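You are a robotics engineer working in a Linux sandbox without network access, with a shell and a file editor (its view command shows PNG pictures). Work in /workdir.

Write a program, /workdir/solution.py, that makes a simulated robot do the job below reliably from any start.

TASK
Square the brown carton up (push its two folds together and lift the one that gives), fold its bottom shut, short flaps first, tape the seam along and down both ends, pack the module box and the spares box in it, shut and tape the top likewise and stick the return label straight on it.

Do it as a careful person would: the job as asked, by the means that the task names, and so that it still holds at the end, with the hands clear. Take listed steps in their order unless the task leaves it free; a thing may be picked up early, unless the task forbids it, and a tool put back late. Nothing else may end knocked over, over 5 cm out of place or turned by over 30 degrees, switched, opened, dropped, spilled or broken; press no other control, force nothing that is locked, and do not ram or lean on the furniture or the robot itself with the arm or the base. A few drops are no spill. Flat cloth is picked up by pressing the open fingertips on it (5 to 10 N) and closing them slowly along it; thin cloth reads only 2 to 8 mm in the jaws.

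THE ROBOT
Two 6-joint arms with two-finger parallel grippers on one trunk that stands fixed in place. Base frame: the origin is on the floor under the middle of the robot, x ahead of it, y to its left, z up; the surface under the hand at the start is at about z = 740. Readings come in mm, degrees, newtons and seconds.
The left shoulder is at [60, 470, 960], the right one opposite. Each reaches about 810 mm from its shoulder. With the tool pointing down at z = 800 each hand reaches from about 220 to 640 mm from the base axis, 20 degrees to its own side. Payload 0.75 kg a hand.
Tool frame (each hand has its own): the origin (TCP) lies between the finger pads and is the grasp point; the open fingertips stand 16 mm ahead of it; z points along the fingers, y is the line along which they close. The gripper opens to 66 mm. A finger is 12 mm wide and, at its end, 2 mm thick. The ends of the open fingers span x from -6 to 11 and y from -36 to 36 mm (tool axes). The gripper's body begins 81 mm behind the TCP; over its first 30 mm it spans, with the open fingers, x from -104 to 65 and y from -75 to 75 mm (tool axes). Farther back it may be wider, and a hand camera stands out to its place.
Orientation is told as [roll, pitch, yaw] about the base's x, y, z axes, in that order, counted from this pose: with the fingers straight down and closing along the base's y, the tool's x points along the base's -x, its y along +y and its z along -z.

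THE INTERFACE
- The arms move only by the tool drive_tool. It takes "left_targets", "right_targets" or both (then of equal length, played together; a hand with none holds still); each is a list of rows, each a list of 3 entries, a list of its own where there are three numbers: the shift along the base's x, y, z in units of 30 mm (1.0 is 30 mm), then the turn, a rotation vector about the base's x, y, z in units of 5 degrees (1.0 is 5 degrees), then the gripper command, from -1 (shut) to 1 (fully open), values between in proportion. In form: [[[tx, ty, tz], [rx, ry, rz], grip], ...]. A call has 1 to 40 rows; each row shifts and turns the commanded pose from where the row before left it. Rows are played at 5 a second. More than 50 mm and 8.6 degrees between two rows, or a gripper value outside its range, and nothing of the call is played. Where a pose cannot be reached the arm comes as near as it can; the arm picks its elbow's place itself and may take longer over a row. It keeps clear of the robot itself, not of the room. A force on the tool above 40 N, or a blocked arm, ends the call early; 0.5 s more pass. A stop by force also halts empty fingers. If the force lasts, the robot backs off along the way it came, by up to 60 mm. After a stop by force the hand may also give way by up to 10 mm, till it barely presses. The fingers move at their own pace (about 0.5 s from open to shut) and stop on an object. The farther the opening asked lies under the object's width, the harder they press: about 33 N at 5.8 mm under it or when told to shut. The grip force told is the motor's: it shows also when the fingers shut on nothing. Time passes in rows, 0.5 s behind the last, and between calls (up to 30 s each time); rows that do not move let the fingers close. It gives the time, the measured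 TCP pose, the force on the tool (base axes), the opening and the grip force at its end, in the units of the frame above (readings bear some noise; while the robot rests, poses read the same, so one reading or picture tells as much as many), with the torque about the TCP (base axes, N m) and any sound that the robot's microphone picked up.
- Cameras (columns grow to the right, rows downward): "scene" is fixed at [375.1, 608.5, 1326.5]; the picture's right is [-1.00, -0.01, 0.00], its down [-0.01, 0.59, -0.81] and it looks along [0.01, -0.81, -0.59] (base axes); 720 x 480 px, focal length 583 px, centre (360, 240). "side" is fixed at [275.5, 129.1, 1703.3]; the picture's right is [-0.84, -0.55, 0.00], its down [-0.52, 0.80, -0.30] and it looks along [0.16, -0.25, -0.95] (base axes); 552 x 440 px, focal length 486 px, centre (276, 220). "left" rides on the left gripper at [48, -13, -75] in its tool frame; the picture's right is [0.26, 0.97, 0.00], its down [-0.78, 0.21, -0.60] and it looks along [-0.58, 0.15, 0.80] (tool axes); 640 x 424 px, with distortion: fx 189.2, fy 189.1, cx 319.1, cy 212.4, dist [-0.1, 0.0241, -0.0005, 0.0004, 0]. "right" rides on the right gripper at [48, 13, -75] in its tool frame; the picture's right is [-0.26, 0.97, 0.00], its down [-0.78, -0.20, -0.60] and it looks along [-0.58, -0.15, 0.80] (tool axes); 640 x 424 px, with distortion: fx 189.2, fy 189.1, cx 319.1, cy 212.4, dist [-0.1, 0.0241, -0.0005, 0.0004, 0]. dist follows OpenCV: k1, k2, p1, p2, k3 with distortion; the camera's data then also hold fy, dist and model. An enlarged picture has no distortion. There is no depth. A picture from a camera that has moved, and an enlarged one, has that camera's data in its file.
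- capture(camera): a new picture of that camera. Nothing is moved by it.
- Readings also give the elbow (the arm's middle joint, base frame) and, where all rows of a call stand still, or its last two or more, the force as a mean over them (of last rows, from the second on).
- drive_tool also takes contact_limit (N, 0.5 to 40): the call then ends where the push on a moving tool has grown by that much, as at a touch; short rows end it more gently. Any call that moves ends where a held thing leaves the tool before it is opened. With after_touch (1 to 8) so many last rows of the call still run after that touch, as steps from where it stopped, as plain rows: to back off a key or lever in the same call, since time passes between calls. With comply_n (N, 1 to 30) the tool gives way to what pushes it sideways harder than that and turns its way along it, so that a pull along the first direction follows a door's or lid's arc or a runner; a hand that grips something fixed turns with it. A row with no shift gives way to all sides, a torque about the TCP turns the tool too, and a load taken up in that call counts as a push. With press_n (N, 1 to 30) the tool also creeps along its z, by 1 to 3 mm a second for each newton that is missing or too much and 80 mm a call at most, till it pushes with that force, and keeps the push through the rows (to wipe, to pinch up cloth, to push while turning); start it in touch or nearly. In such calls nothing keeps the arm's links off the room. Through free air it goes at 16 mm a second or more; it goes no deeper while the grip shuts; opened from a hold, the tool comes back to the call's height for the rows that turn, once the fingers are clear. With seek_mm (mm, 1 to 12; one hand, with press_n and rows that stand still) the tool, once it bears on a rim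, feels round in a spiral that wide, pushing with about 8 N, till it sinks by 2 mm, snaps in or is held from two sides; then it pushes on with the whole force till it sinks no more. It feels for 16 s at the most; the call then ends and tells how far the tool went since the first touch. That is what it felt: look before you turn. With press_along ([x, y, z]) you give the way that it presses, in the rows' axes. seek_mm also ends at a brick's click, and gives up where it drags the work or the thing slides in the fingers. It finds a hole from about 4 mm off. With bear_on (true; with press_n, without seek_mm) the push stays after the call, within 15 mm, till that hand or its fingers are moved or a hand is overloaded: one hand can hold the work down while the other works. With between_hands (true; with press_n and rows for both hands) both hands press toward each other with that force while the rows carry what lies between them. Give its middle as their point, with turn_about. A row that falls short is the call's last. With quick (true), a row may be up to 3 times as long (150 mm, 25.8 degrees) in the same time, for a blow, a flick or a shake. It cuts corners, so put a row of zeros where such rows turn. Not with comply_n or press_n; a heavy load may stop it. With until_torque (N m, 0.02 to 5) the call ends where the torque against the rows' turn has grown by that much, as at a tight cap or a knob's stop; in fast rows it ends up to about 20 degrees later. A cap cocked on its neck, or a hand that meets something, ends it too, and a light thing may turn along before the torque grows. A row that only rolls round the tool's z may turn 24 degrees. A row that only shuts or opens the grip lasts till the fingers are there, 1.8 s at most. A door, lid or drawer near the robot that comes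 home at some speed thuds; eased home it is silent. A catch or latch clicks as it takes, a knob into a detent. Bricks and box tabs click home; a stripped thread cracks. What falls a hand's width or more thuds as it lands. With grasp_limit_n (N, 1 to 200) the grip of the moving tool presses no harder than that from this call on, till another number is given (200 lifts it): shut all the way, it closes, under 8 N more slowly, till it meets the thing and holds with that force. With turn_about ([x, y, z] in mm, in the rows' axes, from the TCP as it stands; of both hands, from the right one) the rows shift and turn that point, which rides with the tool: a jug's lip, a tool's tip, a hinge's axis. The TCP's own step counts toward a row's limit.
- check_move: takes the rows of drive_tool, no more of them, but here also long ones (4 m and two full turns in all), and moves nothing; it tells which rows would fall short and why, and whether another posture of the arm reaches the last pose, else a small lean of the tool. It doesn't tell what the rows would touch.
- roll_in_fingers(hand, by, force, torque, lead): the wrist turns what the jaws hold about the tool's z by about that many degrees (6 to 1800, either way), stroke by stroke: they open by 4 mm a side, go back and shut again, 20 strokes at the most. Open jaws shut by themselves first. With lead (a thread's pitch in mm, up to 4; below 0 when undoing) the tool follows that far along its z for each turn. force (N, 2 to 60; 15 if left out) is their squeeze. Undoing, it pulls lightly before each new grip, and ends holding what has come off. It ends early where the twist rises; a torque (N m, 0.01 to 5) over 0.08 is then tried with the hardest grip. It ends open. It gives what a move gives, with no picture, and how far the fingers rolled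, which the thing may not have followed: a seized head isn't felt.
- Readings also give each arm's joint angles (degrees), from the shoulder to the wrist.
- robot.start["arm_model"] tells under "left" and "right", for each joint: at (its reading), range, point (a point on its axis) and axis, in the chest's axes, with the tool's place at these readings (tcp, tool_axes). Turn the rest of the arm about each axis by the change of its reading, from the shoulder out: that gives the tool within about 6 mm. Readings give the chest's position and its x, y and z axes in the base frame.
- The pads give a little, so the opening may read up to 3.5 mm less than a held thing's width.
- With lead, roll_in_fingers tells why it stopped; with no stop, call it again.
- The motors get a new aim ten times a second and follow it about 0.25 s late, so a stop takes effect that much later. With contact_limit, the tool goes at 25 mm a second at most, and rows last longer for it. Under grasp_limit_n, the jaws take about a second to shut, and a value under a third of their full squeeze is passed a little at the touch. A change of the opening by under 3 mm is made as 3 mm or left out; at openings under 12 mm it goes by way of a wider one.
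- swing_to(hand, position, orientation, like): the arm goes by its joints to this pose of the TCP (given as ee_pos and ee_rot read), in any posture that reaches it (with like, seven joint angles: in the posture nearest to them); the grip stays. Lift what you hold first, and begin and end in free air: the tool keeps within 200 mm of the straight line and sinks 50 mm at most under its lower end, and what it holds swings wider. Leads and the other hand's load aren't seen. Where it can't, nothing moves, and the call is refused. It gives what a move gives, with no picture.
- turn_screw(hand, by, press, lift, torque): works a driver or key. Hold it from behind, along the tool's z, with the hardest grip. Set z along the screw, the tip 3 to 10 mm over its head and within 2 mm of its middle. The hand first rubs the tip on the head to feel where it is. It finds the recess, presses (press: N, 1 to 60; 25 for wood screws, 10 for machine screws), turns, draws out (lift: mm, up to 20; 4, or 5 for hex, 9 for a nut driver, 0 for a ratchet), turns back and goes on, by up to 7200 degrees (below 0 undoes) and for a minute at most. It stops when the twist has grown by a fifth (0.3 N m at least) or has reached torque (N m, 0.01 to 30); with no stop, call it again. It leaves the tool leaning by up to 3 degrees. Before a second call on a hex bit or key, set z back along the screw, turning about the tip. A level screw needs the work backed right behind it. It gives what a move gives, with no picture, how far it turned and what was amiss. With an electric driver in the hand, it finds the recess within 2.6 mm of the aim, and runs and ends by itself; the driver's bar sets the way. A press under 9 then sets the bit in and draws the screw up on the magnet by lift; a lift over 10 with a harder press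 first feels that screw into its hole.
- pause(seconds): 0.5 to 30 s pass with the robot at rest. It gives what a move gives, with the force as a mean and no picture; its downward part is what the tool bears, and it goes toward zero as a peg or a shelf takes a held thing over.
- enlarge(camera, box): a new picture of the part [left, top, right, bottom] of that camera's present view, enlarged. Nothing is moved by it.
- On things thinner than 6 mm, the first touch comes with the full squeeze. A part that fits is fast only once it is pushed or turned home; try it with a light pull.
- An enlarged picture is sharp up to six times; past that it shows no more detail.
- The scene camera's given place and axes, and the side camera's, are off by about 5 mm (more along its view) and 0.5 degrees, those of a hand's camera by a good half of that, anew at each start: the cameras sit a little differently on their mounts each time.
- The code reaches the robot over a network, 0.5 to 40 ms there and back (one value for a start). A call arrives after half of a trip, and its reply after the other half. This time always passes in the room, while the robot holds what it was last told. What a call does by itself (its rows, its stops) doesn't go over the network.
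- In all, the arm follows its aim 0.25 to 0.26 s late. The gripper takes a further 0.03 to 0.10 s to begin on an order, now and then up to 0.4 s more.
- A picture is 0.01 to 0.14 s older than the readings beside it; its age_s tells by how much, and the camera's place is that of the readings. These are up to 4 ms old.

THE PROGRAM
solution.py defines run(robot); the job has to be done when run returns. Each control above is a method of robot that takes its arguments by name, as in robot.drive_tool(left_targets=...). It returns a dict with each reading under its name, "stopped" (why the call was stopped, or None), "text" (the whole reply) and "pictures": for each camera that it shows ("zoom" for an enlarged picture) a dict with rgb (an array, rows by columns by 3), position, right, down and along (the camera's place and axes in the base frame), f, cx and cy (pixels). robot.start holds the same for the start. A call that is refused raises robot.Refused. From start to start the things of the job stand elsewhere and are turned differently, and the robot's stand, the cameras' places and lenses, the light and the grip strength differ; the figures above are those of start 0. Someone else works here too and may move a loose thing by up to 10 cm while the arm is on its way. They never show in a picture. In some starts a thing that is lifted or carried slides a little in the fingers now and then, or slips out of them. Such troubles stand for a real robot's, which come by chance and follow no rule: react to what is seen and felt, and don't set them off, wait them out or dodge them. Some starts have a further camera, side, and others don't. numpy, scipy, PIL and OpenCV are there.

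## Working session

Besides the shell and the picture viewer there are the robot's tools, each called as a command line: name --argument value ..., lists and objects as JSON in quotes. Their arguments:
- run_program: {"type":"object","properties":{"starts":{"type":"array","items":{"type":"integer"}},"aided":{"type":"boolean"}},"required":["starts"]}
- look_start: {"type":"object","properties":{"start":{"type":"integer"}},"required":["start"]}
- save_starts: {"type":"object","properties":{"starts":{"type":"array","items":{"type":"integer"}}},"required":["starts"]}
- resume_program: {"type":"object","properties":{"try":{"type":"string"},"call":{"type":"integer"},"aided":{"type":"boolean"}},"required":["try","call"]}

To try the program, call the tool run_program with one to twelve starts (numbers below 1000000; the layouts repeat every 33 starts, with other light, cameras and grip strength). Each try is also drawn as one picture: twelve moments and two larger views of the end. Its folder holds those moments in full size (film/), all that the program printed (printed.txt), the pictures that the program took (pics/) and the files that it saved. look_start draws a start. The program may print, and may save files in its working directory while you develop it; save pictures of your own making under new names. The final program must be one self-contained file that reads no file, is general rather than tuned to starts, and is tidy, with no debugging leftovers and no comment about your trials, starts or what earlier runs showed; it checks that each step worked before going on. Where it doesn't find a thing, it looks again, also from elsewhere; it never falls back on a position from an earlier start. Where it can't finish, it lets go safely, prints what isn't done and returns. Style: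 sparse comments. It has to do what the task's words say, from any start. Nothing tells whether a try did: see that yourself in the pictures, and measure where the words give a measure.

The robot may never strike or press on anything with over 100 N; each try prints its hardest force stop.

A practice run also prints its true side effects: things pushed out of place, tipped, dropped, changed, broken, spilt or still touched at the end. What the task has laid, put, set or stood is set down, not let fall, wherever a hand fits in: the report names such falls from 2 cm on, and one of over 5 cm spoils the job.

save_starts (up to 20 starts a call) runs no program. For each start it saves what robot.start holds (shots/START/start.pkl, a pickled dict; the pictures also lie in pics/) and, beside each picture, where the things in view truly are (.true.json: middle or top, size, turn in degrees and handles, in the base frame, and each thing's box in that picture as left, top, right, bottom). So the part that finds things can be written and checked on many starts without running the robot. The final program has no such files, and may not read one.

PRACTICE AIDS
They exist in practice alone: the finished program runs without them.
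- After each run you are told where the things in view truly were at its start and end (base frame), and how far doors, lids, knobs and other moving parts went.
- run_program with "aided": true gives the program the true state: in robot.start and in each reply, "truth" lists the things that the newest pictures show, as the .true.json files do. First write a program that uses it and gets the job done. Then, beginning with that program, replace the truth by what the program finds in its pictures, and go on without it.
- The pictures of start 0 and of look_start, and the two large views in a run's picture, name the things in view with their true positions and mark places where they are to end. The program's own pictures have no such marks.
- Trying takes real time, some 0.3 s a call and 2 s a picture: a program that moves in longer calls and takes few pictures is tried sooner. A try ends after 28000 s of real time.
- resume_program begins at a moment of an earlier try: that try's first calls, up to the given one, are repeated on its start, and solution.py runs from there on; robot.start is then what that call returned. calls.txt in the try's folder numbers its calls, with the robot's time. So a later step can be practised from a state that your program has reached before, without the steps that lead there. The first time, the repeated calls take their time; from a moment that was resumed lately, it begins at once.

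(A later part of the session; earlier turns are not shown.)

```bash
cd /workdir; cat src/job.py
```

```text
# ---------------------------------------------------------------- the job

SLACK = np.zeros(3)


def part(ways, i, j=None): return {h: way[i:j] for h, way in ways.items()}


class Job(Watcher):
    def __init__(self, robot):
        super().__init__(robot)
        self.label, self.held, self.hold = held_label(), None, None
        self.fold_height, self.homes, self.rolled = 0.0, {}, False

    def grasp(self, h, thing, plan, width, idle=None, **limit):
        """Shut the fingers on a thing; the way that plan() gives comes down to the grasp in its third pose."""
        arm, way = self.arm[h], self.approach(thing, lambda: {h: plan()}, idle)[h]
        self.move(h, way[1], hold=1)
        self.settle(h, within=2)
        self.confirm(thing)
        self.move(h, way[2], step=8, hold=1)
        if norm(arm.miss()) > 7:
            raise Trouble(f'the fingers do not get down round the {thing.name}')
        self.move(h, grip=-1, rows=6, **limit)
        if abs(arm.width() - width) > 4:
            raise Trouble(f'the {thing.name} is not between the fingers')
        return way

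    def lift(self, h, thing, way, weight):
        self.held = h, thing, way[:3]
        self.away.append(thing)
        self.arm[h].bear(weight, at(inv(way[2]) @ thing.pose(), cloud(thing.local, 40)))
        self.move(h, way[1::-1], step=12, hold=1)

    def set_down(self, T):
        h, thing, _ = self.held
        arm = self.arm[h]
        self.move(h, up(T, 18), step=15)
        arm.bear()
        self.move(h, T, step=5, hold=1)
        if not arm.gripping() or arm.miss()[2] > 12:
            raise Trouble(f'the {thing.name} does not come down in its place')
        self.move(h, grip=min(1, arm.width() / 33 - 0.15), rows=4, grasp_limit_n=200)
        self.held = None
        self.away.remove(thing)
        self.move(h, up(T, 60), step=15)

    def put_back(self):
        h, _, way = self.held
        self.enter(**{h: way, other(h): [HOME[other(h)]]})
        self.set_down(way[2])

    def carry(self, h, thing, Q, target=None):
        """Bring a box to the pose Q, which rides with the thing `target` if there is one."""
        def plan():
            found = plan_carry(h, thing, Q, self.room(thing))
            if not found:
                raise Trouble(f'the {thing.name} is out of reach')
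            return found

        self.move(h, grip=1)
        way = self.grasp(h, thing, plan, thing.size[1] - 1, other(h), grasp_limit_n=18)
        self.lift(h, thing, way, 1.5)
        grip = inv(way[2]) @ thing.pose()
        Q = way[5] @ grip
        self.move(h, way[3:5], step=20, hold=1)
        if target:
            Q = inv(target.pose()) @ Q
            self.locate(target, self.looks())
            Q = target.pose() @ Q
        T = Q @ inv(self.in_hand(h, thing, grip, *HANDS))
        self.move(h, up(T, max(way[4][2, 3] - T[2, 3], 30)))
        self.settle(h, within=2)
        self.set_down(T)
        thing.x = A([*Q[:2, 3], yaw_of(Q)])
        self.move(h, up(T, max(way[4][2, 3] - T[2, 3], 60)))

    def draw_out(self, thing):
        room = self.room(thing)
        h, Q = plan_drawing(thing, room, self.front)
        self.move(h, grip=-1)
        way = self.approach(thing, lambda: {h: drawing(h, thing, Q, room)}, other(h))[h]
        self.move(h, way[1], step=15)
        self.move(h, way[2], step=5)
        self.move(h, push=-5 * EZ, rows=2, hold=1)
        self.move(h, way[3], push=2 * unit(tip(way[3]) - tip(way[2])) - 5 * EZ, step=8, hold=1)
        self.move(h, [up(way[3], 15), way[4]], push=SLACK, step=15)
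        thing.x = np.r_[Q[:2, 3], thing.x[2]]
        self.find(thing)

    def park(self, thing, keep_out, goal=None):
        def plan(*without): return plan_parking(thing, self.room(*without), keep_out, self.front, goal)

        if not graspable(thing, thing.pose(), self.room(thing), self.attempt):
            self.draw_out(thing)
        found = plan(thing)
        if not found and goal is not None and (crowded := plan(*self.boxes)):
            self.clear_away([at(crowded[1], cloud(block([0, 0, 20], [190, 120, 10]), 15))])
            found = plan(thing)
        if not found:
            raise Trouble(f'there is no place for the {thing.name}')
        h, Q = found
        self.carry(h, thing, Q)
        self.find(thing)

    def clear_away(self, clouds, later=()):
        """Set the boxes aside that lie in the way of these clouds of points."""
        zone = Room(footprint(*clouds), [])
        for thing in self.boxes:
            if thing not in self.away and zone(at(thing.pose(), cloud(thing.local, 10))).min() < 12:
                self.park(thing, footprint(*clouds, *later))

    def drag(self, x):
        high = 140 * sd(self.wall_angle() - 1.5)
        self.go(gl=-1, gr=-1)
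        ways = self.approach(self.carton, lambda: dragging(self.carton.pose(), place(x), self.room(self.carton), high))
        self.go(**{h: up(way[1], 14) for h, way in ways.items()}, step=15)
        self.go(**part(ways, 1, 2), step=6)
        self.go(fl=-5 * EZ, fr=-5 * EZ, rows=2, hold=1)
        ways = {h: [up(T, self.arm[h].miss()[2]) for T in way[1:-1]] for h, way in ways.items()}
        self.go(**part(ways, 0, 1), **{'f' + h[0]: 2.5 * unit(tip(way[-1]) - tip(way[-2])) - 5 * EZ for h, way in ways.items()}, rows=2)
        self.go(**part(ways, 1), step=12, hold=1)
        self.go(**{h: up(arm.pose(), 60 + high) for h, arm in self.arm.items()}, fl=SLACK, fr=SLACK)
        self.carton = flat_carton(x)
        self.review()

    def make_room(self):
        for slack in (0, 2, 4, 6, 8):
            room, flat = self.room(self.carton, *self.boxes), flat_carton(self.carton.x[:3])
            plan = plan_squaring(flat, self.boxes, room, self.front, self.station, slack)
            if plan:
                x, clouds = plan
                tube = Tube('inverted', self.station, 90, [90] * 4)
                self.clear_away(clouds, flip_clouds(tube, *plan_flip(tube, room, self.front)))
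                if (x == flat.x).all():
                    return
                self.drag(x)
        raise Trouble('there is no room to square the carton up')

    def wall_angle(self): return 1.5 if self.carton.state == 'flat' else self.carton.x[3]

    def square_up(self):
        if self.wall_angle() > 78 - self.attempt:
            return
        if self.wall_angle() < 15 or spare(squaring(self.carton.pose())) < 2:
            self.make_room()
        carton, planned, a = self.carton, self.carton.x, self.wall_angle()
        self.go(gl=-1, gr=-1)
        self.approach(carton, lambda: squaring(carton.pose()))
        if norm(carton.x[:3] - planned[:3]) > 25:
            raise Trouble('the carton has moved')
        L, R = self.touch_folds(a)
        self.lift_fold(L, R, self.push_folds(R, a))
        self.carton = Tube('lying', carton.x, 85)
        self.review()
        if self.wall_angle() <= 77 - self.attempt:
            self.fold_height = max(self.fold_height - 1.5, -3)
            raise Trouble('the walls do not stand square')

    def touch_folds(self, a):
        """Set a fingertip against each fold; returns the carton's pose as each hand feels it."""
        C = self.carton.pose()
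        self.go(left=at_left_fold(C, -110, 28), right=at_right_fold(C, 254, 22))
        self.settle(*HANDS)
        self.confirm(self.carton)
        self.go(left=at_left_fold(C, -109, 5), right=at_right_fold(C, 254, 5), step=4, hold=1)
        L = up(C, self.feel('left') - BENCH - 1.5)
        self.go(left=at_left_fold(L, -109, 1), fl=-8 * EZ)
        R = up(C, self.feel('right') - BENCH + self.fold_height) @ tf([-8, 0, 0])

        def before_fold(d): return tf(d * C[:3, 0]) @ lifting(R, a)

        self.go(right=[before_fold(19), before_fold(16)], step=4 + a / 4, hold=1)
        self.settle('right', within=0.8)
        self.go(right=before_fold(11), step=3, hold=1)
        R = up(R, np.clip(-self.right.miss()[2], -3, 3))
        self.go(right=before_fold(0), step=4, hold=1)
        return L, R

    def push_folds(self, R, a):
        """Raise the right fold a little and push till it gives; returns the angle of the walls then."""
        def span(): return norm(tip(self.left.pose()) - tip(self.right.pose()))

        ex, b = R[:3, 0], min(a + 22, 90)
        self.go(fl=7 * ex - 8 * EZ, fr=10 * closing(R, a), rows=6, hold=1)
        before = span()
        self.go(right=arc(R, a, b), fr=10 * closing(R, b), step=5, hold=1)
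        for force in (14, 18, 22, 26):
            if span() > before - 5:
                self.go(fl=0.75 * force * ex - 8 * EZ, fr=force * closing(R, b), rows=3, hold=1)
        if span() > before - 5:
            self.go(right=lifting(R, a), fl=SLACK, fr=SLACK, step=8)
            self.fold_height = min(self.fold_height + 1.5, 3)
            raise Trouble('the folds do not give')
        return b

    def lift_fold(self, L, R, a):
        """From the upright on, the left hand is in the way, and the right one holds the carton by pressing down."""
        ex, b = R[:3, 0], min(a + 15, 92)
        self.go(right=arc(R, a, b), fr=11 * closing(R, b), fl=7 * ex - 8 * EZ, step=8)
        self.go(right=arc(R, b, 95), fr=9 * closing(R, 95), fl=6 * ex - 8 * EZ, step=10, hold=1)
        self.go(fr=-6 * ex - 18 * EZ, rows=3, hold=1)
        self.go(left=squaring(L)['left'][3:], fl=SLACK)
        self.go(right=arc(R, 95, OVERBEND), fr=-16 * EZ, step=8, hold=2)
        for force in (20, 24, 28):
            if tip(self.right.pose())[2] > at(R, right_fold(OVERBEND))[2] + 4:
                self.go(fr=-force * EZ, rows=2, hold=2)
        self.go(right=arc(R, OVERBEND, 115), fr=SLACK, step=10)
        self.go(right=arc(up(R, 2), 115, 88), step=10)
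        self.go(right=up(self.right.goal, 12), step=4)
        self.go(right=tf(50 * ex + 60 * EZ) @ self.right.goal)

    def stand(self):
        tube, arm = self.carton, self.right
        if tube.state == 'lying':
            self.clear_away([tube_cloud(tube, standing(tube, self.station)[1])])
            self.go(gr=1)
            way = self.approach(tube, lambda: {'right': standing(tube, self.station)[0]}, 'left')['right']
            self.go(right=way[1], step=15)
            self.settle('right')
            self.confirm(tube)
            self.go(right=way[2:4], step=12, hold=1)
            self.pinch('right')
            arm.bear(1.1, at(inv(way[3]), [tube.middle()[:3, 3]]))
            self.go(right=way[4:-2], step=15, hold=1)
            arm.bear()
            self.go(right=way[-2], step=5, hold=1)
            self.go(gr=-0.3, rows=4)
            self.go(right=way[-1], step=15)
            self.carton = Tube('inverted', landing(self.station), tube.x[3])
            self.find(self.carton)
        self.slide()

    def measure(self):
        if not self.locate(self.carton, self.looks()) and not self.attempt:
            raise Trouble('the carton is not where it should be')
        return self.carton.rim()

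    def fold_short_flaps(self):
        """The right hand stays on both of them."""
        tube = self.carton

        def ways():
            U = tube.rim()
            return {'left': [up(short_left(U, -15), 70), short_left(U, -15), short_left(U, 105)],
                    'right': [up(short_right(U, -12), 50), short_right(U, -12), on_both_short(U)]}

        self.go(gl=-0.33, gr=1)
        way = self.approach(tube, ways)
        self.confirm(tube)
        self.go(**part(way, 1, 2))
        U = tube.rim()
        ex = U[:3, 0]
        self.go(left=short_left(U, 0), right=short_right(U, 0), step=8)
        self.go(left=short_left(U, 15), right=short_right(U, 15), fl=4 * ex, fr=-4 * ex, step=5)
        self.go(left=[short_left(U, a) for a in range(30, 106, 15)], right=[short_right(U, a) for a in range(30, 106, 15)],
                fl=-5 * EZ, fr=-4 * EZ, step=10)
        self.go(right=on_both_short(U), step=6, hold=1)
        self.go(left=[short_left(U, 60), up(short_left(U, -15), 45)], fl=SLACK, fr=-10 * EZ, hold=1)
        tube.x[[3, 5, 7]] = 89, 100, 100
        if not self.locate(tube, self.looks()) or tube.x[3] < 80:
            tube.x[[3, 5, 7]] = 70, 0, 0
            raise Trouble('the short flaps have not gone in')

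    def take_long_flap(self):
        """A twist bends the left flap over the short ones without pushing the carton away, and frees the right hand."""
        tube = self.carton
        U = tube.rim()
        way = creasing(U, min(tube.x[6], 57))
        self.enter(U[2, 3] + 20, left=way)
        self.go(gl=0.1 if tube.x[6] < 35 else -0.15, rows=2)
        self.go(left=way[1], step=15, hold=1)
        self.pinch('left')
        self.go(left=way[2:8], fl=-5 * EZ, turn=4, hold=1)
        if self.right.push.any():
            self.go(right=up(self.right.goal, 110), fr=SLACK, step=15)
        self.go(left=way[8:], turn=4, hold=1)
        tube.x[5:] = 90, 57, 90

    def fold_long_flap(self, h):
        """The push is straight down, unless the other hand holds the carton."""
        tube, side, press = self.carton, -SIGN[h], self.arm[other(h)].push

        def on(a): return long_flap(tube.rim(), h, side, a)

        a = min(tube.x[5 + side], 75)
        self.move(h, grip=-1)
        self.enter(tube.rim()[2, 3] + 20, **{h: [back(on(a - 15), 65), on(a - 15), on(90)]})
        inward, a = -side * self.measure()[:3, 1] * press.any(), min(tube.x[5 + side], 75)
        self.move(h, on(a - 15))
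        self.move(h, on(a), step=8)
        for b in (b for b in (-10, 15, 35, 52, 72, 90) if b > a + 5):
            force = min(1 + (b - a) / 4, 5 + b / 10) if b < 90 else 18
            self.move(h, on(b), push=force * (cd(b) * inward - sd(b) * EZ), step=6, hold=b // 90,
                      **{'f' + other(h)[0]: press - 0.7 * force * cd(b) * inward})
            if b > 70 and self.arm[h].miss()[2] > 8:
                raise Trouble('a long flap does not go down')
        if self.arm[h].miss()[2] < -9:
            raise Trouble('the hand has slipped off a long flap')
        tube.x[5 + side] = 90

    def fold_long_flaps(self):
        """The left hand stays on both of them."""
        tube = self.carton
        self.fold_long_flap('right')
        if self.left.gripping():
            self.go(fl=SLACK)
            self.unpinch('left', grip=-0.35)
            self.go(left=up(self.left.goal, 45))
            tube.x[6] = 40
        self.fold_long_flap('left')
        U = tube.rim()
        one = self.left.goal
        self.go(left=up(one, 7), fl=SLACK, step=4)
        for share in (0.33, 0.67, 1):
            self.go(left=up(blend(one, on_both_long(U), share), 7), gl=2 * share - 1, step=8)
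        self.go(left=on_both_long(U), fl=-14 * EZ, step=3, hold=1)
        self.go(right=up(self.right.goal, 100), fr=SLACK)
        tube.x[3:] = 90
        self.stand_by('right', tube)
        self.carton = self.likeliest(self.looks(), [tube, *variants(tube)]) or tube
        if min(self.carton.x[[4, 6]]) < 75 or self.left.miss()[2] > 10:
            raise Trouble('a long flap stands open')

    def shove_gun(self, x):
        self.go(gr=0.5)
        way = self.grasp('right', self.gun, lambda: shoving_gun(self.gun.pose(), place(x), self.room(self.gun)), 21)
        self.go(right=way[3], step=8, turn=2, hold=1)
        self.gun.x = x
        self.go(gr=0.5, rows=4)
        self.go(right=way[4], step=15)

    def take_gun(self):
        """A gun that lies too near the trunk or the carton is slid away first."""
        gun = self.gun

        def plan():
            if gun_ease(gun.x, self.carton) < 1 or not self.left.push.any():
                raise Trouble('the tape gun is hard to reach while the flaps are held')
            return reaching_gun(gun.pose())

        if gun_ease(gun.x, self.carton) < 4:
            self.shove_gun(plan_gun(gun, self.homes.setdefault(gun.name, gun.x), self.carton, self.room(gun)))
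        self.go(gr=0.5)
        self.lift('right', gun, self.grasp('right', gun, plan, 21), 4.5)

    def return_gun(self):
        """If the gun was slid away or has slipped from the hand, it goes back to its place."""
        gun = self.gun
        for _ in range(3 * (gun.name in self.homes)):
            self.find(gun)
            off = gun.x - self.homes[gun.name]
            if norm(off[:2]) > 25 or abs(wrap(off[2])) > 12:
                self.shove_gun(self.homes[gun.name])
            else:
                break

    def roll_on_end(self, inward, *poses):
        """Press the roller on an end wall at each pose, harder till tape is heard to run; returns the sounds at each."""
        force, sounds = 8, []
        for T in poses:
            for force in range(force, 13, 2):
                self.go(right=T, fr=force * inward, fl=-0.7 * force * inward - 16 * EZ, rows=3, step=6, hold=1)
                if 'rip' in self.heard:
                    break
            sounds.append(self.listen())
        return sounds

    def tape(self):
        """Roll the tape up one end, along the seam and down the other end; tells whether it was heard to run so."""
        U = self.carton.rim()
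        grip = self.in_hand('right', self.gun, inv(gun_grip()), 'right')

        def T(*p): return rolling(U, *p) @ inv(grip)
        def aside(z): return U @ tool([-70, 55, z], -50, 45)

        self.enter(right=taping(U, grip))
        grip = self.in_hand('right', self.gun, grip, *HANDS, 'scene')
        if self.gun.match < 0.5 and self.attempt < 2:
            raise Trouble('the tape gun has turned in the fingers')
        ex, self.right.point = U[:3, 0], at(grip, ROLLER + [0, 0, 29])
        self.go(right=T(132, -37, 35))
        self.settle('right')
        self.listen()
        self.go(right=T(115, -37, 35), step=5)
        _, near = self.roll_on_end(-ex, T(115, -37, 37), T(115, -4, 37))
        self.go(right=T(114, 22, 30), fr=SLACK, fl=-14 * EZ, step=4)
        self.go(right=[T(92, 22, 22), T(90, 12, 20)], step=6)
        self.go(fr=-7 * EZ, rows=3, hold=1)
        self.go(right=T(25, 12, 10), fr=-2 * ex - 7 * EZ, step=8, hold=1)
        self.go(left=up(self.left.goal, 30), fl=SLACK, step=10)
        self.go(left=aside(35), gl=0)
        self.go(left=aside(3.5), step=8)
        self.go(fl=-16 * EZ, rows=3, hold=1)
        self.go(right=[T(-50, 12, -20), T(-90, 12, -44)], step=8, hold=1)
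        self.go(right=[T(-112, 15, -50), T(-124, 3, -55)], fr=SLACK, fl=-3 * ex - 16 * EZ, step=5, hold=1)
        along, high = self.listen(), np.clip(self.right.miss()[2], -3, 7)
        for out, top, end in ((-125, -17, -43), (-131, -26, -48)):  # close under the rim the gun may catch
            self.go(right=T(out, top - high, -66), fr=SLACK, fl=-3 * ex - 16 * EZ, step=5, hold=1)
            corner, far = self.roll_on_end(ex, T(-115, top - high, -66), T(-115, end - high, -66))
            along += corner
            if far:
                break
        self.go(right=T(-140, end - high, -58), fr=SLACK, step=8)
        self.right.point = TIP
        self.go(right=[T(-140, 50, -25), T(0, 70, 0)], step=20)
        return 'rip' in near and along.count('rip') > 6 and far.startswith('rip') and 'snap' not in near + along

    def ends_taped(self):
        """Look at each end wall; None stands for one that is not to be seen."""
        U = self.carton.rim()
        sights = ([eye(at(U, [104, 0, -20]), far, yaw_of(U) + aside, 45)] for aside in (145, 135, 125) for far in (300, 260))
        self.enter(right=easiest('right', sights, 12, self.room()))
        views = self.looks()
        return [tape_shows(views, U, end) for end in (1, -1)]

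    def shut(self):
        if max(self.carton.x[[4, 6]]) < 75:
            self.slide()
            if self.carton.x[3] < 80:
                self.bend(132, 0)
                self.slide()
            if max(self.carton.x[[4, 6]]) < 41:
                self.fold_short_flaps()
            self.take_long_flap()
        self.fold_long_flaps()

    def seal(self):
        if not self.rolled:
            self.shut()
            self.take_gun()
            self.rolled = self.tape()
            self.go(left=up(self.left.goal, 15), fl=SLACK, step=5)
            self.go(left=back(up(self.left.goal, 15), 70))
            self.put_back()
        whole, self.rolled = self.rolled, False
        self.review()
        if min(self.carton.x[[4, 6]]) < 78:
            raise Trouble('the tape does not hold the flaps')
        self.carton = Tube(self.carton.state, self.carton.x, 90, [90] * 4, taped=True)
        seen = self.ends_taped()
        if not (whole and False not in seen or self.attempt > 2 and (whole or all(seen))):
            raise Trouble('the tape has not run from end to end')

    def turn_over(self):
        tube = self.carton
        if tube.state == 'upright':
            return
        x, sense = plan_flip(tube, self.room(tube, *self.boxes), self.front)
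        self.clear_away(flip_clouds(tube, x, sense))
        self.go(gl=1, gr=1)
        ways = self.approach(tube, lambda: flipping(tube.x, x, sense)[0])
        path = flipping(tube.x, x, sense)[1]

        def squeeze(i, force=7): return {'f' + h[0]: -SIGN[h] * force * path[i][:3, :3] @ DIAGONAL for h in HANDS}

        self.go(**part(ways, 1, 2))
        self.settle(*HANDS)
        self.confirm(tube)
        self.go(**part(ways, 2, 3), step=6)
        self.go(**squeeze(0), rows=4, hold=1)
        self.go(**part(ways, 3, 5), step=15)
        self.go(**part(ways, 5, 14), **squeeze(11))
        self.go(**part(ways, 14, -3), **squeeze(-1), hold=1)
        self.go(**part(ways, -3, -2), step=6, hold=1)
        self.carton = Tube('upright', x)
        self.go(**squeeze(0, 0), rows=3)
        self.go(**part(ways, -2, -1), step=10)
        self.go(**part(ways, -1))
        self.find(self.carton)

    def pinch(self, *hands):
        self.go(**{'g' + h[0]: -1 for h in hands}, rows=4)
        if not all(1 < self.arm[h].width() < 6 for h in hands):
            raise Trouble('the card is not between the fingers')

    def unpinch(self, *hands, grip=0.1):
        self.go(**{'g' + h[0]: grip for h in hands}, rows=3)
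        self.go(**{h: back(self.arm[h].goal, 60) for h in hands})

    def slide(self):
        """Draw the open carton to the station, if it is not there."""
        tube = self.carton
        for i in range(3):
            tube.face(self.station[2])
            wide = max(tube.x[[4, 6]]) < 35
            shift, turn = (32, 12) if not wide else (12, 6) if self.attempt else (20, 9)
            off = tube.x[:3] - self.station
            if norm(off[:2]) < shift and abs(off[2]) < turn and (i or in_tape_reach(tube)):
                return
            self.clear_away([tube_cloud(tube, [tube.middle(), tube.middle([*self.station, 90])])])
            h = max(HANDS, key=lambda h: min(spare(sliding(tube, self.station, h)), 10) + (h == 'right') * (3 if wide else -3))
            self.move(h, grip=0.2 if wide else -0.1)
            way = self.approach(tube, lambda: sliding(tube, self.station, h), other(h))[h]
            self.move(h, way[1], step=15, hold=1)
            self.pinch(h)
            self.move(h, way[2:], step=20, hold=1)
            tube.x[:3] = self.station
            self.unpinch(h, grip=0.1 if wide else -0.35)
            self.find(tube)
        raise Trouble('the carton does not come along')

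    def bend(self, walls, flaps):
        """Bend the walls or the long flaps to these angles, and let them spring back."""
        tube = self.carton
        self.go(gl=0.2, gr=0.2)
        ways = self.approach(tube, lambda: bending(tube, walls, flaps))
        self.go(**part(ways, 1, 2), step=15, hold=1)
        self.pinch(*HANDS)
        self.go(**part(ways, 2), hold=1)
        self.go(**{h: way[-2:-5:-1] for h, way in ways.items()})
        tube.x[[3, 4, 6]] = min(walls, 90), 0.45 * flaps, 0.45 * flaps
        self.unpinch(*HANDS)
        self.find(tube)

    def open_up(self):
        self.slide()
        self.bend(90, -60)
        self.slide()

    def pack(self, thing):
        tube = self.carton
        Q = up(tube.pose(), 7 + sum(t.size[2] for t in self.boxes if t in self.away))
        self.find(thing)
        if (np.abs(at(inv(Q), thing.pose()[:3, 3]))[:2] > [100, 70]).any():
            if not plan_carry('right', thing, Q, self.room(thing), margin=min(3 * self.attempt, 6)):
                self.park(thing, 0 * self.unknown, Q)
            self.carry('right', thing, Q, tube)
        self.away.append(thing)

    def peel(self):
        feeder = self.feeder
        self.find(feeder)
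        hold = label_hold(up(feeder.pose(), 75), label_place(self.carton.rim()))
        self.go(gl=-0.2)
        way = self.approach(feeder, lambda: {'left': peeling(up(feeder.pose(), 75), hold)}, 'right')['left']
        self.go(left=way[1])
        self.settle('left')
        self.confirm(feeder)
        self.go(left=way[2], step=8, hold=1)
        self.go(gl=-1, rows=4)
        self.go(left=way[3], step=4, hold=1)
        self.go(left=way[4], step=6, hold=1)
        self.go(left=way[5], step=15, hold=1)
        paper = at(feeder.pose(), np.insert(border(0, (50, 84)), 2, 75, axis=1))[None]
        if np.median([(v.shows(paper) @ colours('white', 'grey')).mean() for v in self.looks()]) > 0.7:
            raise Trouble('the label has stayed on the feeder')
        self.hold = hold

    def pat(self, Q, *places):
        self.go(gr=0.1)
        self.enter(Q[2, 3], right=[over_label(Q, places[0], 60), over_label(Q, places[-1], 0)])
        for y in places:
            self.go(right=over_label(Q, y, 15), step=15)
            self.go(right=over_label(Q, y, 3), step=6)
            self.go(fr=-6 * EZ, rows=2, hold=1)
            self.go(right=up(self.right.goal, 12), fr=SLACK)

    def lay_label(self):
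        tube, hold, grip = self.carton, self.hold, label_grip(self.hold)
        self.left.bear(0, at(grip, cloud(self.label.local, 30)))
        way = self.approach(tube, lambda: {'left': laying(label_place(tube.rim()), hold)}, 'right')['left']
        self.left.bear()
        Q = label_place(tube.rim())
        self.go(left=way[0], rows=3)
        slip = grip @ inv(self.in_hand('left', self.label, grip, 'right', 'scene'))
        self.go(left=up(way[1], 14) @ slip)
        self.settle('left')
        self.go(left=[T @ slip for T in way[1:]], step=4, hold=1)
        self.pat(Q, 40, 15)
        self.hold = None
        self.go(left=on_label(Q, -35, 14, hold, 62) @ slip, gl=-0.6, rows=4)
        self.go(left=on_label(Q, -70, 14, hold, 62) @ slip, step=5, hold=1)
        self.go(left=on_label(Q, -120, 80, hold, 62))

    def stick(self):
        tube = self.carton
        if self.hold:
            self.lay_label()
        Q = label_place(tube.rim())
        self.pat(Q, -10, -30, -44)
        self.go(right=over_label(Q, -44, 90))
        self.find(tube)
        label = stuck_label(Q[2, 3] + 0.5 - BENCH, [*Q[:2, 3], yaw_of(Q)])
        if not self.locate(label, self.looks(), 80):
            raise Trouble('the label is not to be seen on the carton')
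        if abs(wrap(label.x[2] - tube.x[2], 90)) > 6:
            print('Not done: the label is not straight')

    def let_go(self):
        """Release what is pinched, draw the hands back, and put back what has been taken up."""
        keep = self.held[0] if self.held else 'left' if self.hold else None
        pressing = [h for h, arm in self.arm.items() if arm.goal[2, 2] < -0.6 and not arm.gripping()]
        for h, arm in self.arm.items():
            arm.relax()
            arm.point = TIP
            if h != keep or self.held and not arm.gripping():
                arm.bear()
            if h != keep and arm.gripping():
                self.move(h, grip=min(1, arm.width() / 33 - 0.3), rows=3, grasp_limit_n=200)
        for h, arm in self.arm.items():
            with suppress(Trouble):
                away = EZ if h in pressing else np.maximum(-arm.goal[:3, 2], [-1, -1, 0.5])
                self.move(h, tf(50 * away) @ arm.goal, step=12, hold=1)
        if self.held and self.arm[keep].gripping():
            self.put_back()
        elif self.held:
            lost, self.held = self.held[1], None
            self.homes.setdefault(lost.name, lost.x)
            self.away.remove(lost)
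            self.move(keep, grip=1, grasp_limit_n=200)
            self.find(lost)

    def steps(self):
        return [('finding the things', self.survey), ('squaring the carton up', self.square_up), ('standing it on end', self.stand),
                ('shutting and taping its bottom', self.seal), ('turning it over', self.turn_over), ('spreading its flaps', self.open_up),
                *((f'packing the {thing.name}', lambda thing=thing: self.pack(thing)) for thing in self.boxes),
                ('shutting and taping its top', self.seal), ('peeling the label off', self.peel), ('sticking it on', self.stick),
                ('putting the tape gun back', self.return_gun)]


def run(robot):
    job = Job(robot)
    steps = job.steps()
    for i, (what, step) in enumerate(steps):
        for job.attempt in range(8):
            try:
                if job.attempt:
                    job.let_go()
                if job.attempt and i:
                    job.review()
                step()
                break
            except (Trouble, ValueError) as why:
                print(f'Trouble with {what}: {why}')
        else:
            with suppress(Trouble, ValueError):
                job.let_go()
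            print('Not done:', ', '.join(what for what, _ in steps[i:]))
            return
```

```bash
cd /workdir; cat src/view.py; cat src/arm.py; sed -n 120,210p src/hook.py; ls runs/152_start237 runs/152_start237/pics | head -40; nproc; ls dev
```

```text
# ---------------------------------------------------------------- pictures

HUES = {'card': (0.23, 0.33), 'bench': (-0.25, 0.13), 'green': (-0.62, 0.40), 'tape': (0.42, 0.78),
        'pink': (0.42, -0.06), 'blue': (-0.45, -0.36), 'pale': (-0.17, -0.15), 'grey': (0.0, 0.02)}
COLOURS = [*HUES, 'dark', 'white']


def colours(*names): return A([c in names for c in COLOURS], np.float32)


def chroma(rgb):
    x = np.log(rgb + 4.0)
    return x[..., :2] - x[..., 1:]


def sample(image, uv):
    uv = uv.astype(np.float32)
    parts = [cv2.remap(image[..., i:i + 4], uv, None, cv2.INTER_LINEAR) for i in range(0, image.shape[2], 4)]
    return np.dstack(parts)


class Camera:
    """`error` holds what is amiss in the joints that carry the camera, in the arm's foot and in the mount."""

    def __init__(self, name):
        self.name, self.error, self.gain = name, np.zeros(18), np.ones(3, np.float32)
        self.sigma = A([1, 0.7, 1, 3, 2.5, 4, 4, 2.5, 2.5, 0.25, 0.25, 0, 2, 2, 4, 0.3, 0.3, 0.3] if name in HANDS else
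                       [0] * 12 + [3, 3, 7, 0.4, 0.4, 0.4])

    def balance(self, pictures):
        """Set the colours and the brightness by the bench."""
        rgb = np.concatenate([cv2.blur(p, (5, 5))[::4, ::4].reshape(-1, 3) for p in pictures]).astype(np.float32)
        rgb = rgb[rgb[:, 1] > 45]
        hue = HUES['bench']
        for reach in (0.2, 0.15, 0.1, 0.07):
            near = norm(chroma(rgb) - hue) < reach
            if near.sum() < 200:
                return
            hue = np.median(chroma(rgb[near]), axis=0)
        red, blue = np.exp((HUES['bench'] - hue) * [1, -1])
        self.gain = A([red, 1, blue], np.float32) * 115 / np.median(rgb[near, 1]).astype(np.float32)


class View:
    """A picture, and where it was taken from."""

    def __init__(self, picture, camera, q=None, read=np.eye(4)):
        self.camera, self.q, self.rgb, self.sorted = camera, q, picture['rgb'], None
        self.f, self.c = A([picture['f'], picture.get('fy', picture['f'])]), A([picture['cx'], picture['cy']])
        self.dist = A(picture.get('dist', np.zeros(5)), float)
        R = Rotation.from_matrix(np.column_stack([picture[k] for k in ('right', 'down', 'along')])).as_matrix()
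        self.mount = inv(read) @ tf(picture['position'], R)

    def hand(self, error=None):
        error = self.camera.error if error is None else error
        return np.eye(4) if self.q is None else foot(self.camera.name, error) @ fk(self.camera.name, self.q + error[:6])

    def pose(self, error=None):
        error = self.camera.error if error is None else error
        return self.hand(error) @ nudge(self.mount, error[12:])

    def project(self, X, T=None):
        T = self.pose() if T is None else T
        d = (np.asarray(X, float) - T[:3, 3]) @ T[:3, :3]
        x = d[..., :2] / np.maximum(d[..., 2:], 1e-3)
        k1, k2, p1, p2, k3 = self.dist
        r2, a, b = np.minimum((x**2).sum(-1, keepdims=True), 9.0), x[..., :1], x[..., 1:]
        skew = np.concatenate([2 * p1 * a * b + p2 * (r2 + 2 * a * a), p1 * (r2 + 2 * b * b) + 2 * p2 * a * b], -1)
        return (x * (1 + r2 * (k1 + r2 * (k2 + r2 * k3))) + skew * (r2 < 9)) * self.f + self.c

    def image(self):
        """For each pixel, its share in each of COLOURS, and then its red, green and blue."""
        if self.sorted is None:
            rgb = cv2.GaussianBlur(self.rgb * self.camera.gain, (0, 0), 0.6)
            top, hue = rgb.max(-1, keepdims=True), chroma(rgb)
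            fade = np.clip(top / (top + 12) / 0.89, 0.3, 1)
            d = np.dstack([((hue - fade * A(c, np.float32))**2).sum(-1) for c in HUES.values()])
            p = np.exp((d.min(-1, keepdims=True) - d) / 0.01)
            black = np.clip((46 - top) / 12, 0, 1)
            p = (1 - black) * p / p.sum(-1, keepdims=True) + black * np.eye(len(HUES))[-1]
            dark, white = np.clip((85 - top) / 20, 0, 1), np.clip((top - 120) / 25, 0, 1)
            pale, grey = p[..., -2:-1], p[..., -1:]
            self.sorted = np.dstack([p[..., :-2], pale * (1 - dark), grey * (1 - dark - white), (pale + grey) * dark,
                                     grey * white, rgb]).astype(np.float32)
        return self.sorted

    def shows(self, X):
        """The colours seen at a grid of points."""
        return sample(self.image()[..., :-3], np.clip(self.project(X), -9, 9999))

# ---------------------------------------------------------------- moving the arms

HOME = {h: tool([400, -330 * SIGN[h], 990], 0) for h in HANDS}


class Arm:
    """One arm. `goal` is where the tool should truly be, `aim` is what the motors were told for that."""

    def __init__(self, side, reply):
        self.side, self.reply = side, reply
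        self.camera, self.offset, self.foot = Camera(side), np.zeros(6), np.eye(4)
        self.bias, self.trim, self.way = np.zeros(6), np.zeros(6), np.zeros(6)
        self.push, self.point, self.load = np.zeros(3), TIP, (0, np.zeros(3))
        self.grip, self.adrift, self.outline = 1.0, False, OUTLINE
        self.q = self.joints()
        self.goal = self.pose()
        self.aim = tf(self.goal[:3, 3] + [1, 0, 7.5], DOWN)

    def read(self):
        R = Rotation.from_euler('xyz', self.reply[self.side + '_ee_rot'], degrees=True).as_matrix()
        return tf(self.reply[self.side + '_ee_pos'], R @ DOWN)

    def joints(self):
        rough = np.delete(A(self.reply[self.side + '_joint angles'], float), 2)
        q = follow(self.side, self.read(), rough)
        return q if q is not None and np.abs(q - rough).max() < 0.5 else rough

    def reach(self, q): return self.foot @ fk(self.side, q)
    def pose(self): return self.reach(self.joints() + self.offset)
    def width(self): return self.reply[self.side + '_gripper_width']
    def force(self): return self.reply[self.side + '_contact_force']
    def gripping(self): return self.width() > 33 * (1 + self.grip) + 1
    def miss(self): return tip(self.pose()) - tip(self.goal)

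    def bear(self, weight=0.0, points=np.zeros((0, 3))):
        """Allow for a held thing, given by points in the tool's frame."""
        self.load, self.outline = (weight, points.sum(0) / max(len(points), 1)), np.vstack([OUTLINE, points])

    def angles(self, T, near=None):
        q = follow(self.side, inv(self.foot) @ T, self.q if near is None else near)
        if q is None:
            raise Trouble(f'the {self.side} arm does not reach that far')
        return q

    def calibrate(self):
        self.q = self.q + self.camera.error[:6] - self.offset
        self.offset, self.foot = self.camera.error[:6].copy(), foot(self.side, self.camera.error)
        self.goal = self.reach(self.q)

    def aim_for(self, q):
        ahead = lead(self.side, q, self.push, self.point, self.load) + FRICTION * self.way + self.bias + self.trim
        return fk(self.side, q - self.offset + ahead)

    def vet(self, way):
        q = self.q
        for T in way:
            q, last = self.angles(T, q), q
            if min((q - LIMITS[0]).min(), (LIMITS[1] - q).min()) < 0 or np.abs(q - last).max() > 45:
                raise Trouble(f'the {self.side} arm is at the end of a joint')

    def advance(self, T, push):
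        q = self.angles(T)
        self.way = np.clip(self.way + (q - self.q) / 0.2, -1, 1)
        self.q, self.goal, self.push = q, T, push
        return self.aim_for(q)

    def relax(self):
        """Take the place where the tool is for its goal."""
        self.q = self.joints() + self.offset
        self.goal, self.push, self.way, self.trim = self.pose(), np.zeros(3), np.zeros(6), np.zeros(6)

    def restart(self):
        """Carry on from where a stopped call has left the arm."""
        self.relax()
        self.aim, self.adrift = self.aim_for(self.q), True

    def correct(self, gain):
        """Learn from the miss at rest in free air; returns what is left of it, joint by joint."""
        e = self.angles(self.goal) - self.angles(self.pose())
        if self.adrift:
            self.aim, self.adrift = fk(self.side, self.angles(self.foot @ self.aim) - e), False
            return 0 * e
        if abs(self.q[4]) > 20:
            self.bias += gain * np.clip(e, -1, 1)
        return e


class Arms:
    def __init__(self, robot):
        self.robot, self.scene, self.heard = robot, Camera('scene'), ''
        self.arm = {h: Arm(h, robot.start) for h in HANDS}
        self.left, self.right = self.arm['left'], self.arm['right']

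    def call(self, name, **args):
        try:
            reply = getattr(self.robot, name)(**args)
        except self.robot.Refused as why:
            raise Trouble(f'{name} was refused: {why}')
        if 'left_ee_pos' in reply:
            self.left.reply = self.right.reply = reply
        self.heard += str(reply.get('heard') or '')
        return reply

    def go(self, left=None, right=None, gl=None, gr=None, fl=None, fr=None, step=30.0, turn=6.0, rows=1, hold=0, **more):
        """Move through the poses given for each hand, with grips gl, gr, while the pushes change to fl, fr."""
        ways, pushes = {}, {}
        for arm, way, grip, push in zip((self.left, self.right), (left, right), (gl, gr), (fl, fr)):
            if way is not None or grip is not None or push is not None:
                ways[arm] = [arm.goal] + (way if isinstance(way, list) else [arm.goal if way is None else way])
                pushes[arm] = arm.push, arm.push if push is None else A(push, float)
                arm.grip = arm.grip if grip is None else grip
        poses = []
        for i in range(max(map(len, ways.values())) - 1):
            legs = {arm: (way[min(i, len(way) - 1)], way[min(i + 1, len(way) - 1)]) for arm, way in ways.items()}
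            n = max(max(rows, norm(b[:3, 3] - a[:3, 3]) / step, norm(turn_between(a, b)) / turn) for a, b in legs.values())
            n = int(np.ceil(n - 1e-6))
            poses += [{arm: blend(a, b, (j + 1) / n) for arm, (a, b) in legs.items()} for j in range(n)]
        steps = [{arm: (T, pushes[arm][0] + (pushes[arm][1] - pushes[arm][0]) * (i + 1) / len(poses))
                  for arm, T in row.items()} for i, row in enumerate(poses)]
        for arm in ways:
            arm.vet([row[arm] for row in poses])
        played = [r for row in steps + steps[-1:] * hold for r in self.rows(row)]
        for i in range(0, len(played), 40):
            targets = {arm.side + '_targets': [row[arm] for row in played[i:i + 40]] for arm in ways}
            self.check(self.call('drive_tool', **targets, **more), ways)

    @staticmethod
    def rows(row):
        """A stretched arm goes slowly, as the drag in its joints reads as a great force."""
        moves, n = {}, 1
        for arm, (T, push) in row.items():
            q, aim = arm.q, arm.advance(T, push)
            d, r = aim[:3, 3] - arm.aim[:3, 3], turn_between(arm.aim, aim)
            haste = np.abs(arm.q - q)[:3].max() / np.interp(q[2], [50, 85], [1.5, 6])
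            moves[arm], arm.aim, n = (d, r), aim, max(n, int(max(norm(d) / 49, norm(r) / 8.4, haste)) + 1)
        return [{arm: [(d / 30 / n).tolist(), (r / 5 / n).tolist(), float(arm.grip)] for arm, (d, r) in moves.items()}] * n

    def check(self, reply, arms):
        if reply['stopped']:
            self.left.restart()
            self.right.restart()
            raise Trouble(reply['stopped'])
        if 'out of reach' in reply['text']:
            far = max(norm(arm.miss()) for arm in arms) > 12
            for arm in arms:
                arm.restart()
            if far:
                raise Trouble('an arm fell short of its goal')
        for arm in arms:
            arm.q = follow(arm.side, inv(arm.foot) @ arm.goal, arm.joints() + arm.offset)

    def move(self, h, way=None, grip=None, push=None, **more):
        self.go(**{h: way, 'g' + h[0]: grip, 'f' + h[0]: push}, **more)

    def hop(self, arm, q):
        """A short move by the joints, for where the wrist passes its singular posture."""
        arm.way = np.zeros(6)
        T = arm.aim_for(q)
        angles = Rotation.from_matrix(T[:3, :3] @ DOWN).as_euler('xyz', degrees=True)
        reply = self.call('swing_to', hand=arm.side, position=T[:3, 3].tolist(), orientation=angles.tolist(),
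                          like=np.insert(q - arm.offset, 2, 0).tolist())
        arm.aim, arm.goal, arm.q = T, arm.reach(q), q
        self.check(reply, [arm])

    def route(self, h, way, floor):
        """Joint angles over all things, or above `floor`, to the start of the way, in the wrist posture that suits all of it.
        A floor of 0 is for a short step, in which the posture stays."""
        arm = self.arm[h]
        way = [inv(arm.foot) @ T for T in way]
        spare, flip = ease(h, way, [arm.q[4] < 0]) if floor == 0 else ease(h, way)
        if spare < -2:
            raise Trouble(f'the {h} arm cannot get there')
        return swing(h, arm.q, ik(h, way[0], flip), self.room().floor if floor is None else lambda P: floor, arm.outline)

    def apart(self, **paths):
        """The gap between what the arms sweep on these routes; an arm without one stands still."""
        return gap(*(arm_cloud(h, [*paths[h][::2], paths[h][-1]] if h in paths else [arm.q], arm.outline) for h, arm in self.arm.items()))

    def enter(self, floor=None, **ways):
        """Go to the start of each hand's way: together, one after the other, or with one hand making way first."""
        paths = {h: self.route(h, way, floor) for h, way in ways.items()}
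        if len(paths) > 1 and self.apart(**paths) < 40:
            ends = {h: Q[-1:] for h, Q in paths.items()}
            gaps = {h: min(self.apart(**{h: paths[h]}), self.apart(**{**paths, h: ends[h]})) for h in HANDS}
            h = max(HANDS, key=gaps.get)
            if gaps[h] < min(35, self.apart() - 5, self.apart(**ends) - 5):
                home = {h: self.route(h, [HOME[h]], None) for h in HANDS}
                h = max(HANDS, key=lambda h: self.apart(**{h: home[h]}))
                self.travel({h: home[h]})
                h, floor = other(h), None
            for h in (h, other(h)):
                self.travel({h: self.route(h, ways[h], floor)})
        else:
            self.travel(paths)

    def travel(self, paths):
        rest = {}
        for h, Q in paths.items():
            arm = self.arm[h]
            arm.trim, arm.push = np.zeros(6), np.zeros(3)
            if Q[0, 4] * Q[-1, 4] < 0 or np.abs(Q[:, 4]).min() < 4:
                near = np.flatnonzero(np.abs(Q[:, 4]) < 10)
                i, j = near[0], min(near[-1] + 1, len(Q) - 1)
                if i:
                    self.move(h, [arm.reach(q) for q in Q[:i]])
                self.hop(arm, Q[j])
                Q = Q[j:]
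            rest[h] = [arm.reach(q) for q in Q]
        self.go(**rest, hold=1)
        for h in paths:
            self.arm[h].correct(0.15)

    def settle(self, *hands, within=1.2):
        """Trim the aim till the hands rest on their goals."""
        for _ in range(3):
            off = [arm for arm in map(self.arm.get, hands)
                   if max(norm(arm.miss()), norm(turn_between(arm.goal, arm.pose()))) > within]
            if not off:
                return
            for arm in off:
                e = np.clip(arm.correct(0), -3, 3)
                turning = np.abs(e) > 0.12
                arm.trim += e * np.where(turning & (e * arm.way < 0), 0.5, 1)
                arm.way = np.where(turning, np.sign(e), arm.way)
            self.go(**{arm.side: arm.goal for arm in off}, hold=1)

    def feel(self, h):
        """Lower the fingertips till they bear on something; returns their height there."""
        arm = self.arm[h]
        free, friction = arm.miss()[2], arm.force()[2]
        for _ in range(12 if free < 10 else 0):
            self.move(h, up(arm.goal, -1.5), hold=1)
            if arm.miss()[2] > free + (1.6 if arm.force()[2] > friction + 3 else 3):
                return tip(arm.pose())[2]
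        raise Trouble(f'the {h} hand does not find the bench')

    def listen(self):
        """The sounds since the last time of listening."""
        heard, self.heard = self.heard, ''
        return heard

    def look(self, h):
        picture, arm = self.call('capture', camera=h)['pictures'][h], self.arm.get(h)
        return View(picture, arm.camera, arm.joints(), arm.read()) if arm else View(picture, self.scene)

    keep = pickle.loads(data); return fix(keep)
def keep(job): Dev.states[Dev.n] = freeze((Dev.n, Dev.i, {k: v for k, v in job.__dict__.items() if k not in ('robot', 'reply') and not callable(v)}))
def marked(name):
    f = getattr(Job, name)
    def g(self, *a, **k):
        if Dev.n not in Dev.states: keep(self)
        say('MARK', name); return f(self, *a, **k)
    setattr(Job, name, g)
for _name in ('touch_folds', 'fold_short_flaps', 'tape', 'let_go'): marked(_name)
def run(robot):
    job = Job(robot)
    if Dev.STATE:
        Dev.n, Dev.first, d = thaw(zlib.decompress(base64.b64decode(Dev.STATE))); job.__dict__.update(d); job.rolled = False
        for arm in job.arm.values(): arm.reply = robot.start
    try:
        for i, (what, step) in list(enumerate(job.steps()))[Dev.first:Dev.last + 1]:
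            Dev.i = i; keep(job); say('STEP', i, what)
            if i == Dev.first and Dev.instead: step = lambda: Dev.instead(job)
            for job.attempt in range(Dev.tries):
                try:
                    if job.attempt: job.let_go()
                    if job.attempt and i: job.review()
                    step(); break
                except Trouble as why:
                    where = ' '.join(f'{f.name}:{f.lineno}' for f in traceback.extract_tb(why.__traceback__)[1:])
                    print(f'[{Dev.n}] {i} {str(why)[:110]}'); say('TROUBLE', str(why)[:100], where); job.looks()
            else:
                with suppress(Trouble): job.let_go()
                print('Not done', i); return
    except Exception: say('CRASH', traceback.format_exc()); raise
    finally: open('log.pkl', 'wb').write(freeze((Dev.log, Dev.states, Dev.shots)))
def only_tape(job):
    job.tape(); job.carton = Tube(job.carton.state, job.carton.x, 90, [90] * 4, taped=True); job.find(job.carton)
def watch_tape(job):
    seen = {}
    ih = job.in_hand
    def in_hand(*a): seen['g'] = g = ih(*a); return g
    job.in_hand = in_hand; go = job.go; U = job.carton.rim()
    def g(*a, **k):
        go(*a, **k)
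        if 'g' not in seen or traceback.extract_stack()[-2].name not in ('tape', 'roll_on_end'): return
        now = {}
        for c in ('scene', 'left', 'right'): Dev.n += 1; Dev.shots.append((Dev.n, c)); now.update({t['name']: t for t in _call(job, 'capture', camera=c)['truth']})
        t, c = now.get('blue tape gun'), true_carton(now); T = job.right.pose() @ seen['g']
        if t and c:
            p, q = at(inv(U), t['centre']), at(inv(U), t['handles'][0]); p0, q0 = at(inv(U) @ T, [0, 0, 29]), at(inv(U) @ T, [-93, -16, 29])
            ang = lambda d: np.degrees(np.arctan2(d[2], d[0])); da = wrap(ang(q - p) - ang(q0 - p0)); r0 = at(inv(U) @ T, ROLLER + [0, 0, 29]); r = p + ry(-da) @ (r0 - p0); C = at(inv(U), c[0][:3, 3])
            say('    roller believed', r0.round(), 'true', (r - C * [1, 1, 0]).round(), f'dlean {da:.1f} carton', C.round(), f'yaw {wrap(yaw_of(c[0]) - yaw_of(U), 180):.0f}')
    job.go = g
    say('WHOLE', job.tape()); job.go = go
    job.go(left=up(job.left.goal, 15), fl=SLACK, step=5); job.go(left=back(up(job.left.goal, 15), 70)); job.put_back(); job.review()
def try_wall(job):
    self = job; U = self.carton.rim(); ex = U[:3, 0]
    grip = self.in_hand('right', self.gun, inv(gun_grip()))
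    def T(*p): return rolling(U, *p) @ inv(grip)
    self.enter(right=taping(U, grip))
    for f, lean, yaw, z0 in Dev.cases:
        try:
            def W(*p): return U @ tf([116, 0, 0], rz(yaw)) @ tf([-116, 0, 0]) @ inv(U) @ T(*p)
            self.go(right=T(150, 0, 25), hold=1)
            grip = self.in_hand('right', self.gun, grip, 'left', 'scene'); self.right.point = at(grip, ROLLER + [0, 0, 29])
            self.go(right=W(132, z0, lean)); self.settle('right'); self.go(right=W(115, z0, lean), step=5); h = [self.listen()]
            self.go(fr=-f * ex, fl=0.7 * f * ex - 14 * EZ, rows=4, hold=1); h.append(self.listen())
            for z in (-26, -15, -4): self.go(right=W(115, z, lean), step=6); h.append(self.listen())
            self.go(right=W(114, 22, lean - 5), fr=SLACK, fl=-14 * EZ, step=4); h.append(self.listen())
            self.go(right=T(170, 30, 25), step=15); h.append(self.listen())
            say('CASE', f, lean, yaw, z0, h)
        except Trouble as why: say('CASE', f, lean, yaw, why)
_ends = Job.ends_taped
def ends_taped(self):
    r = _ends(self); say('ENDS', r); return r
Job.ends_taped = ends_taped
def rest_of_seal(job):
    def once(): del job.fold_long_flaps, job.take_gun
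    if not job.attempt: job.fold_long_flaps, job.take_gun = (lambda: None), once
    job.seal()
def try_far(job):
    roll = job.roll_on_end
    def tape(inward, *poses):
        if inward @ job.carton.rim()[:3, 0] > 0: return roll(inward, *poses) if False else far(inward, *poses)
        return roll(inward, *poses)
    def far(inward, a, b):
        def tape():
            for s in (0, 0.3, 0.55, 0.78, 1):
                job.go(right=blend(a, b, s), fr=8 * inward, fl=-0.7 * 8 * inward - 16 * EZ, rows=2 if s else 3, step=6, hold=1)
        tape(); return True
    job.roll_on_end = tape
    watch_tape(job)
runs/152_start237:
calls.txt
film
film.png
pics
printed.txt
solution.py

runs/152_start237/pics:
000_left.json
000_left.png
000_right.json
000_right.png
000_scene.json
000_scene.png
000_side.json
000_side.png
002_left.json
002_left.png
003_right.json
003_right.png
006_left.json
006_left.png
007_right.json
007_right.png
008_scene.json
008_scene.png
012_left.json
012_left.png
013_right.json
013_right.png
016_left.json
016_left.png
017_right.json
017_right.png
018_scene.json
018_scene.png
021_left.json
021_left.png
022_right.json
2
a1.py
a2.py
a3.py
a4.py
a5.py
a6.py
a7.py
an.py
an_cal.py
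an_cal2.py
an_cal3.py
an_col.py
an_fl.py
an_fr.py
an_gun.py
an_id.py
an_id2.py
an_id3.py
an_k.py
an_st.py
an_st2.py
body.py
body2.py
build.sh
data.py
dbg.py
dry.py
dry2.py
dry3.py
exp1.py
geo.py
gun0.py
job0.py
job1.py
job2.py
job3.py
job4.py
job5.py
job6.py
lay.py
lib0.py
lib1.py
maps.py
mc
mc.py
mc0.py
mc2.py
off.py
p1.py
p2.py
p3.py
pops.py
rect.py
resume.py
see.sh
st.py
state.py
sv.py
t17.py
t18.py
t20.py
t_a.py
t_b.py
t_c.py
t_cal.py
t_f.py
t_g.py
t_g2.py
t_gp.py
t_guns.py
t_h.py
t_id.py
t_k.py
t_sl.py
t_sq.py
t_sq2.py
t_sq3.py
t_sq4.py
t_sq5.py
t_sq6.py
t_sq7.py
t_station.py
t_x.py
tl.sh
vis0.py
x_short.py
x_trunk.py
```

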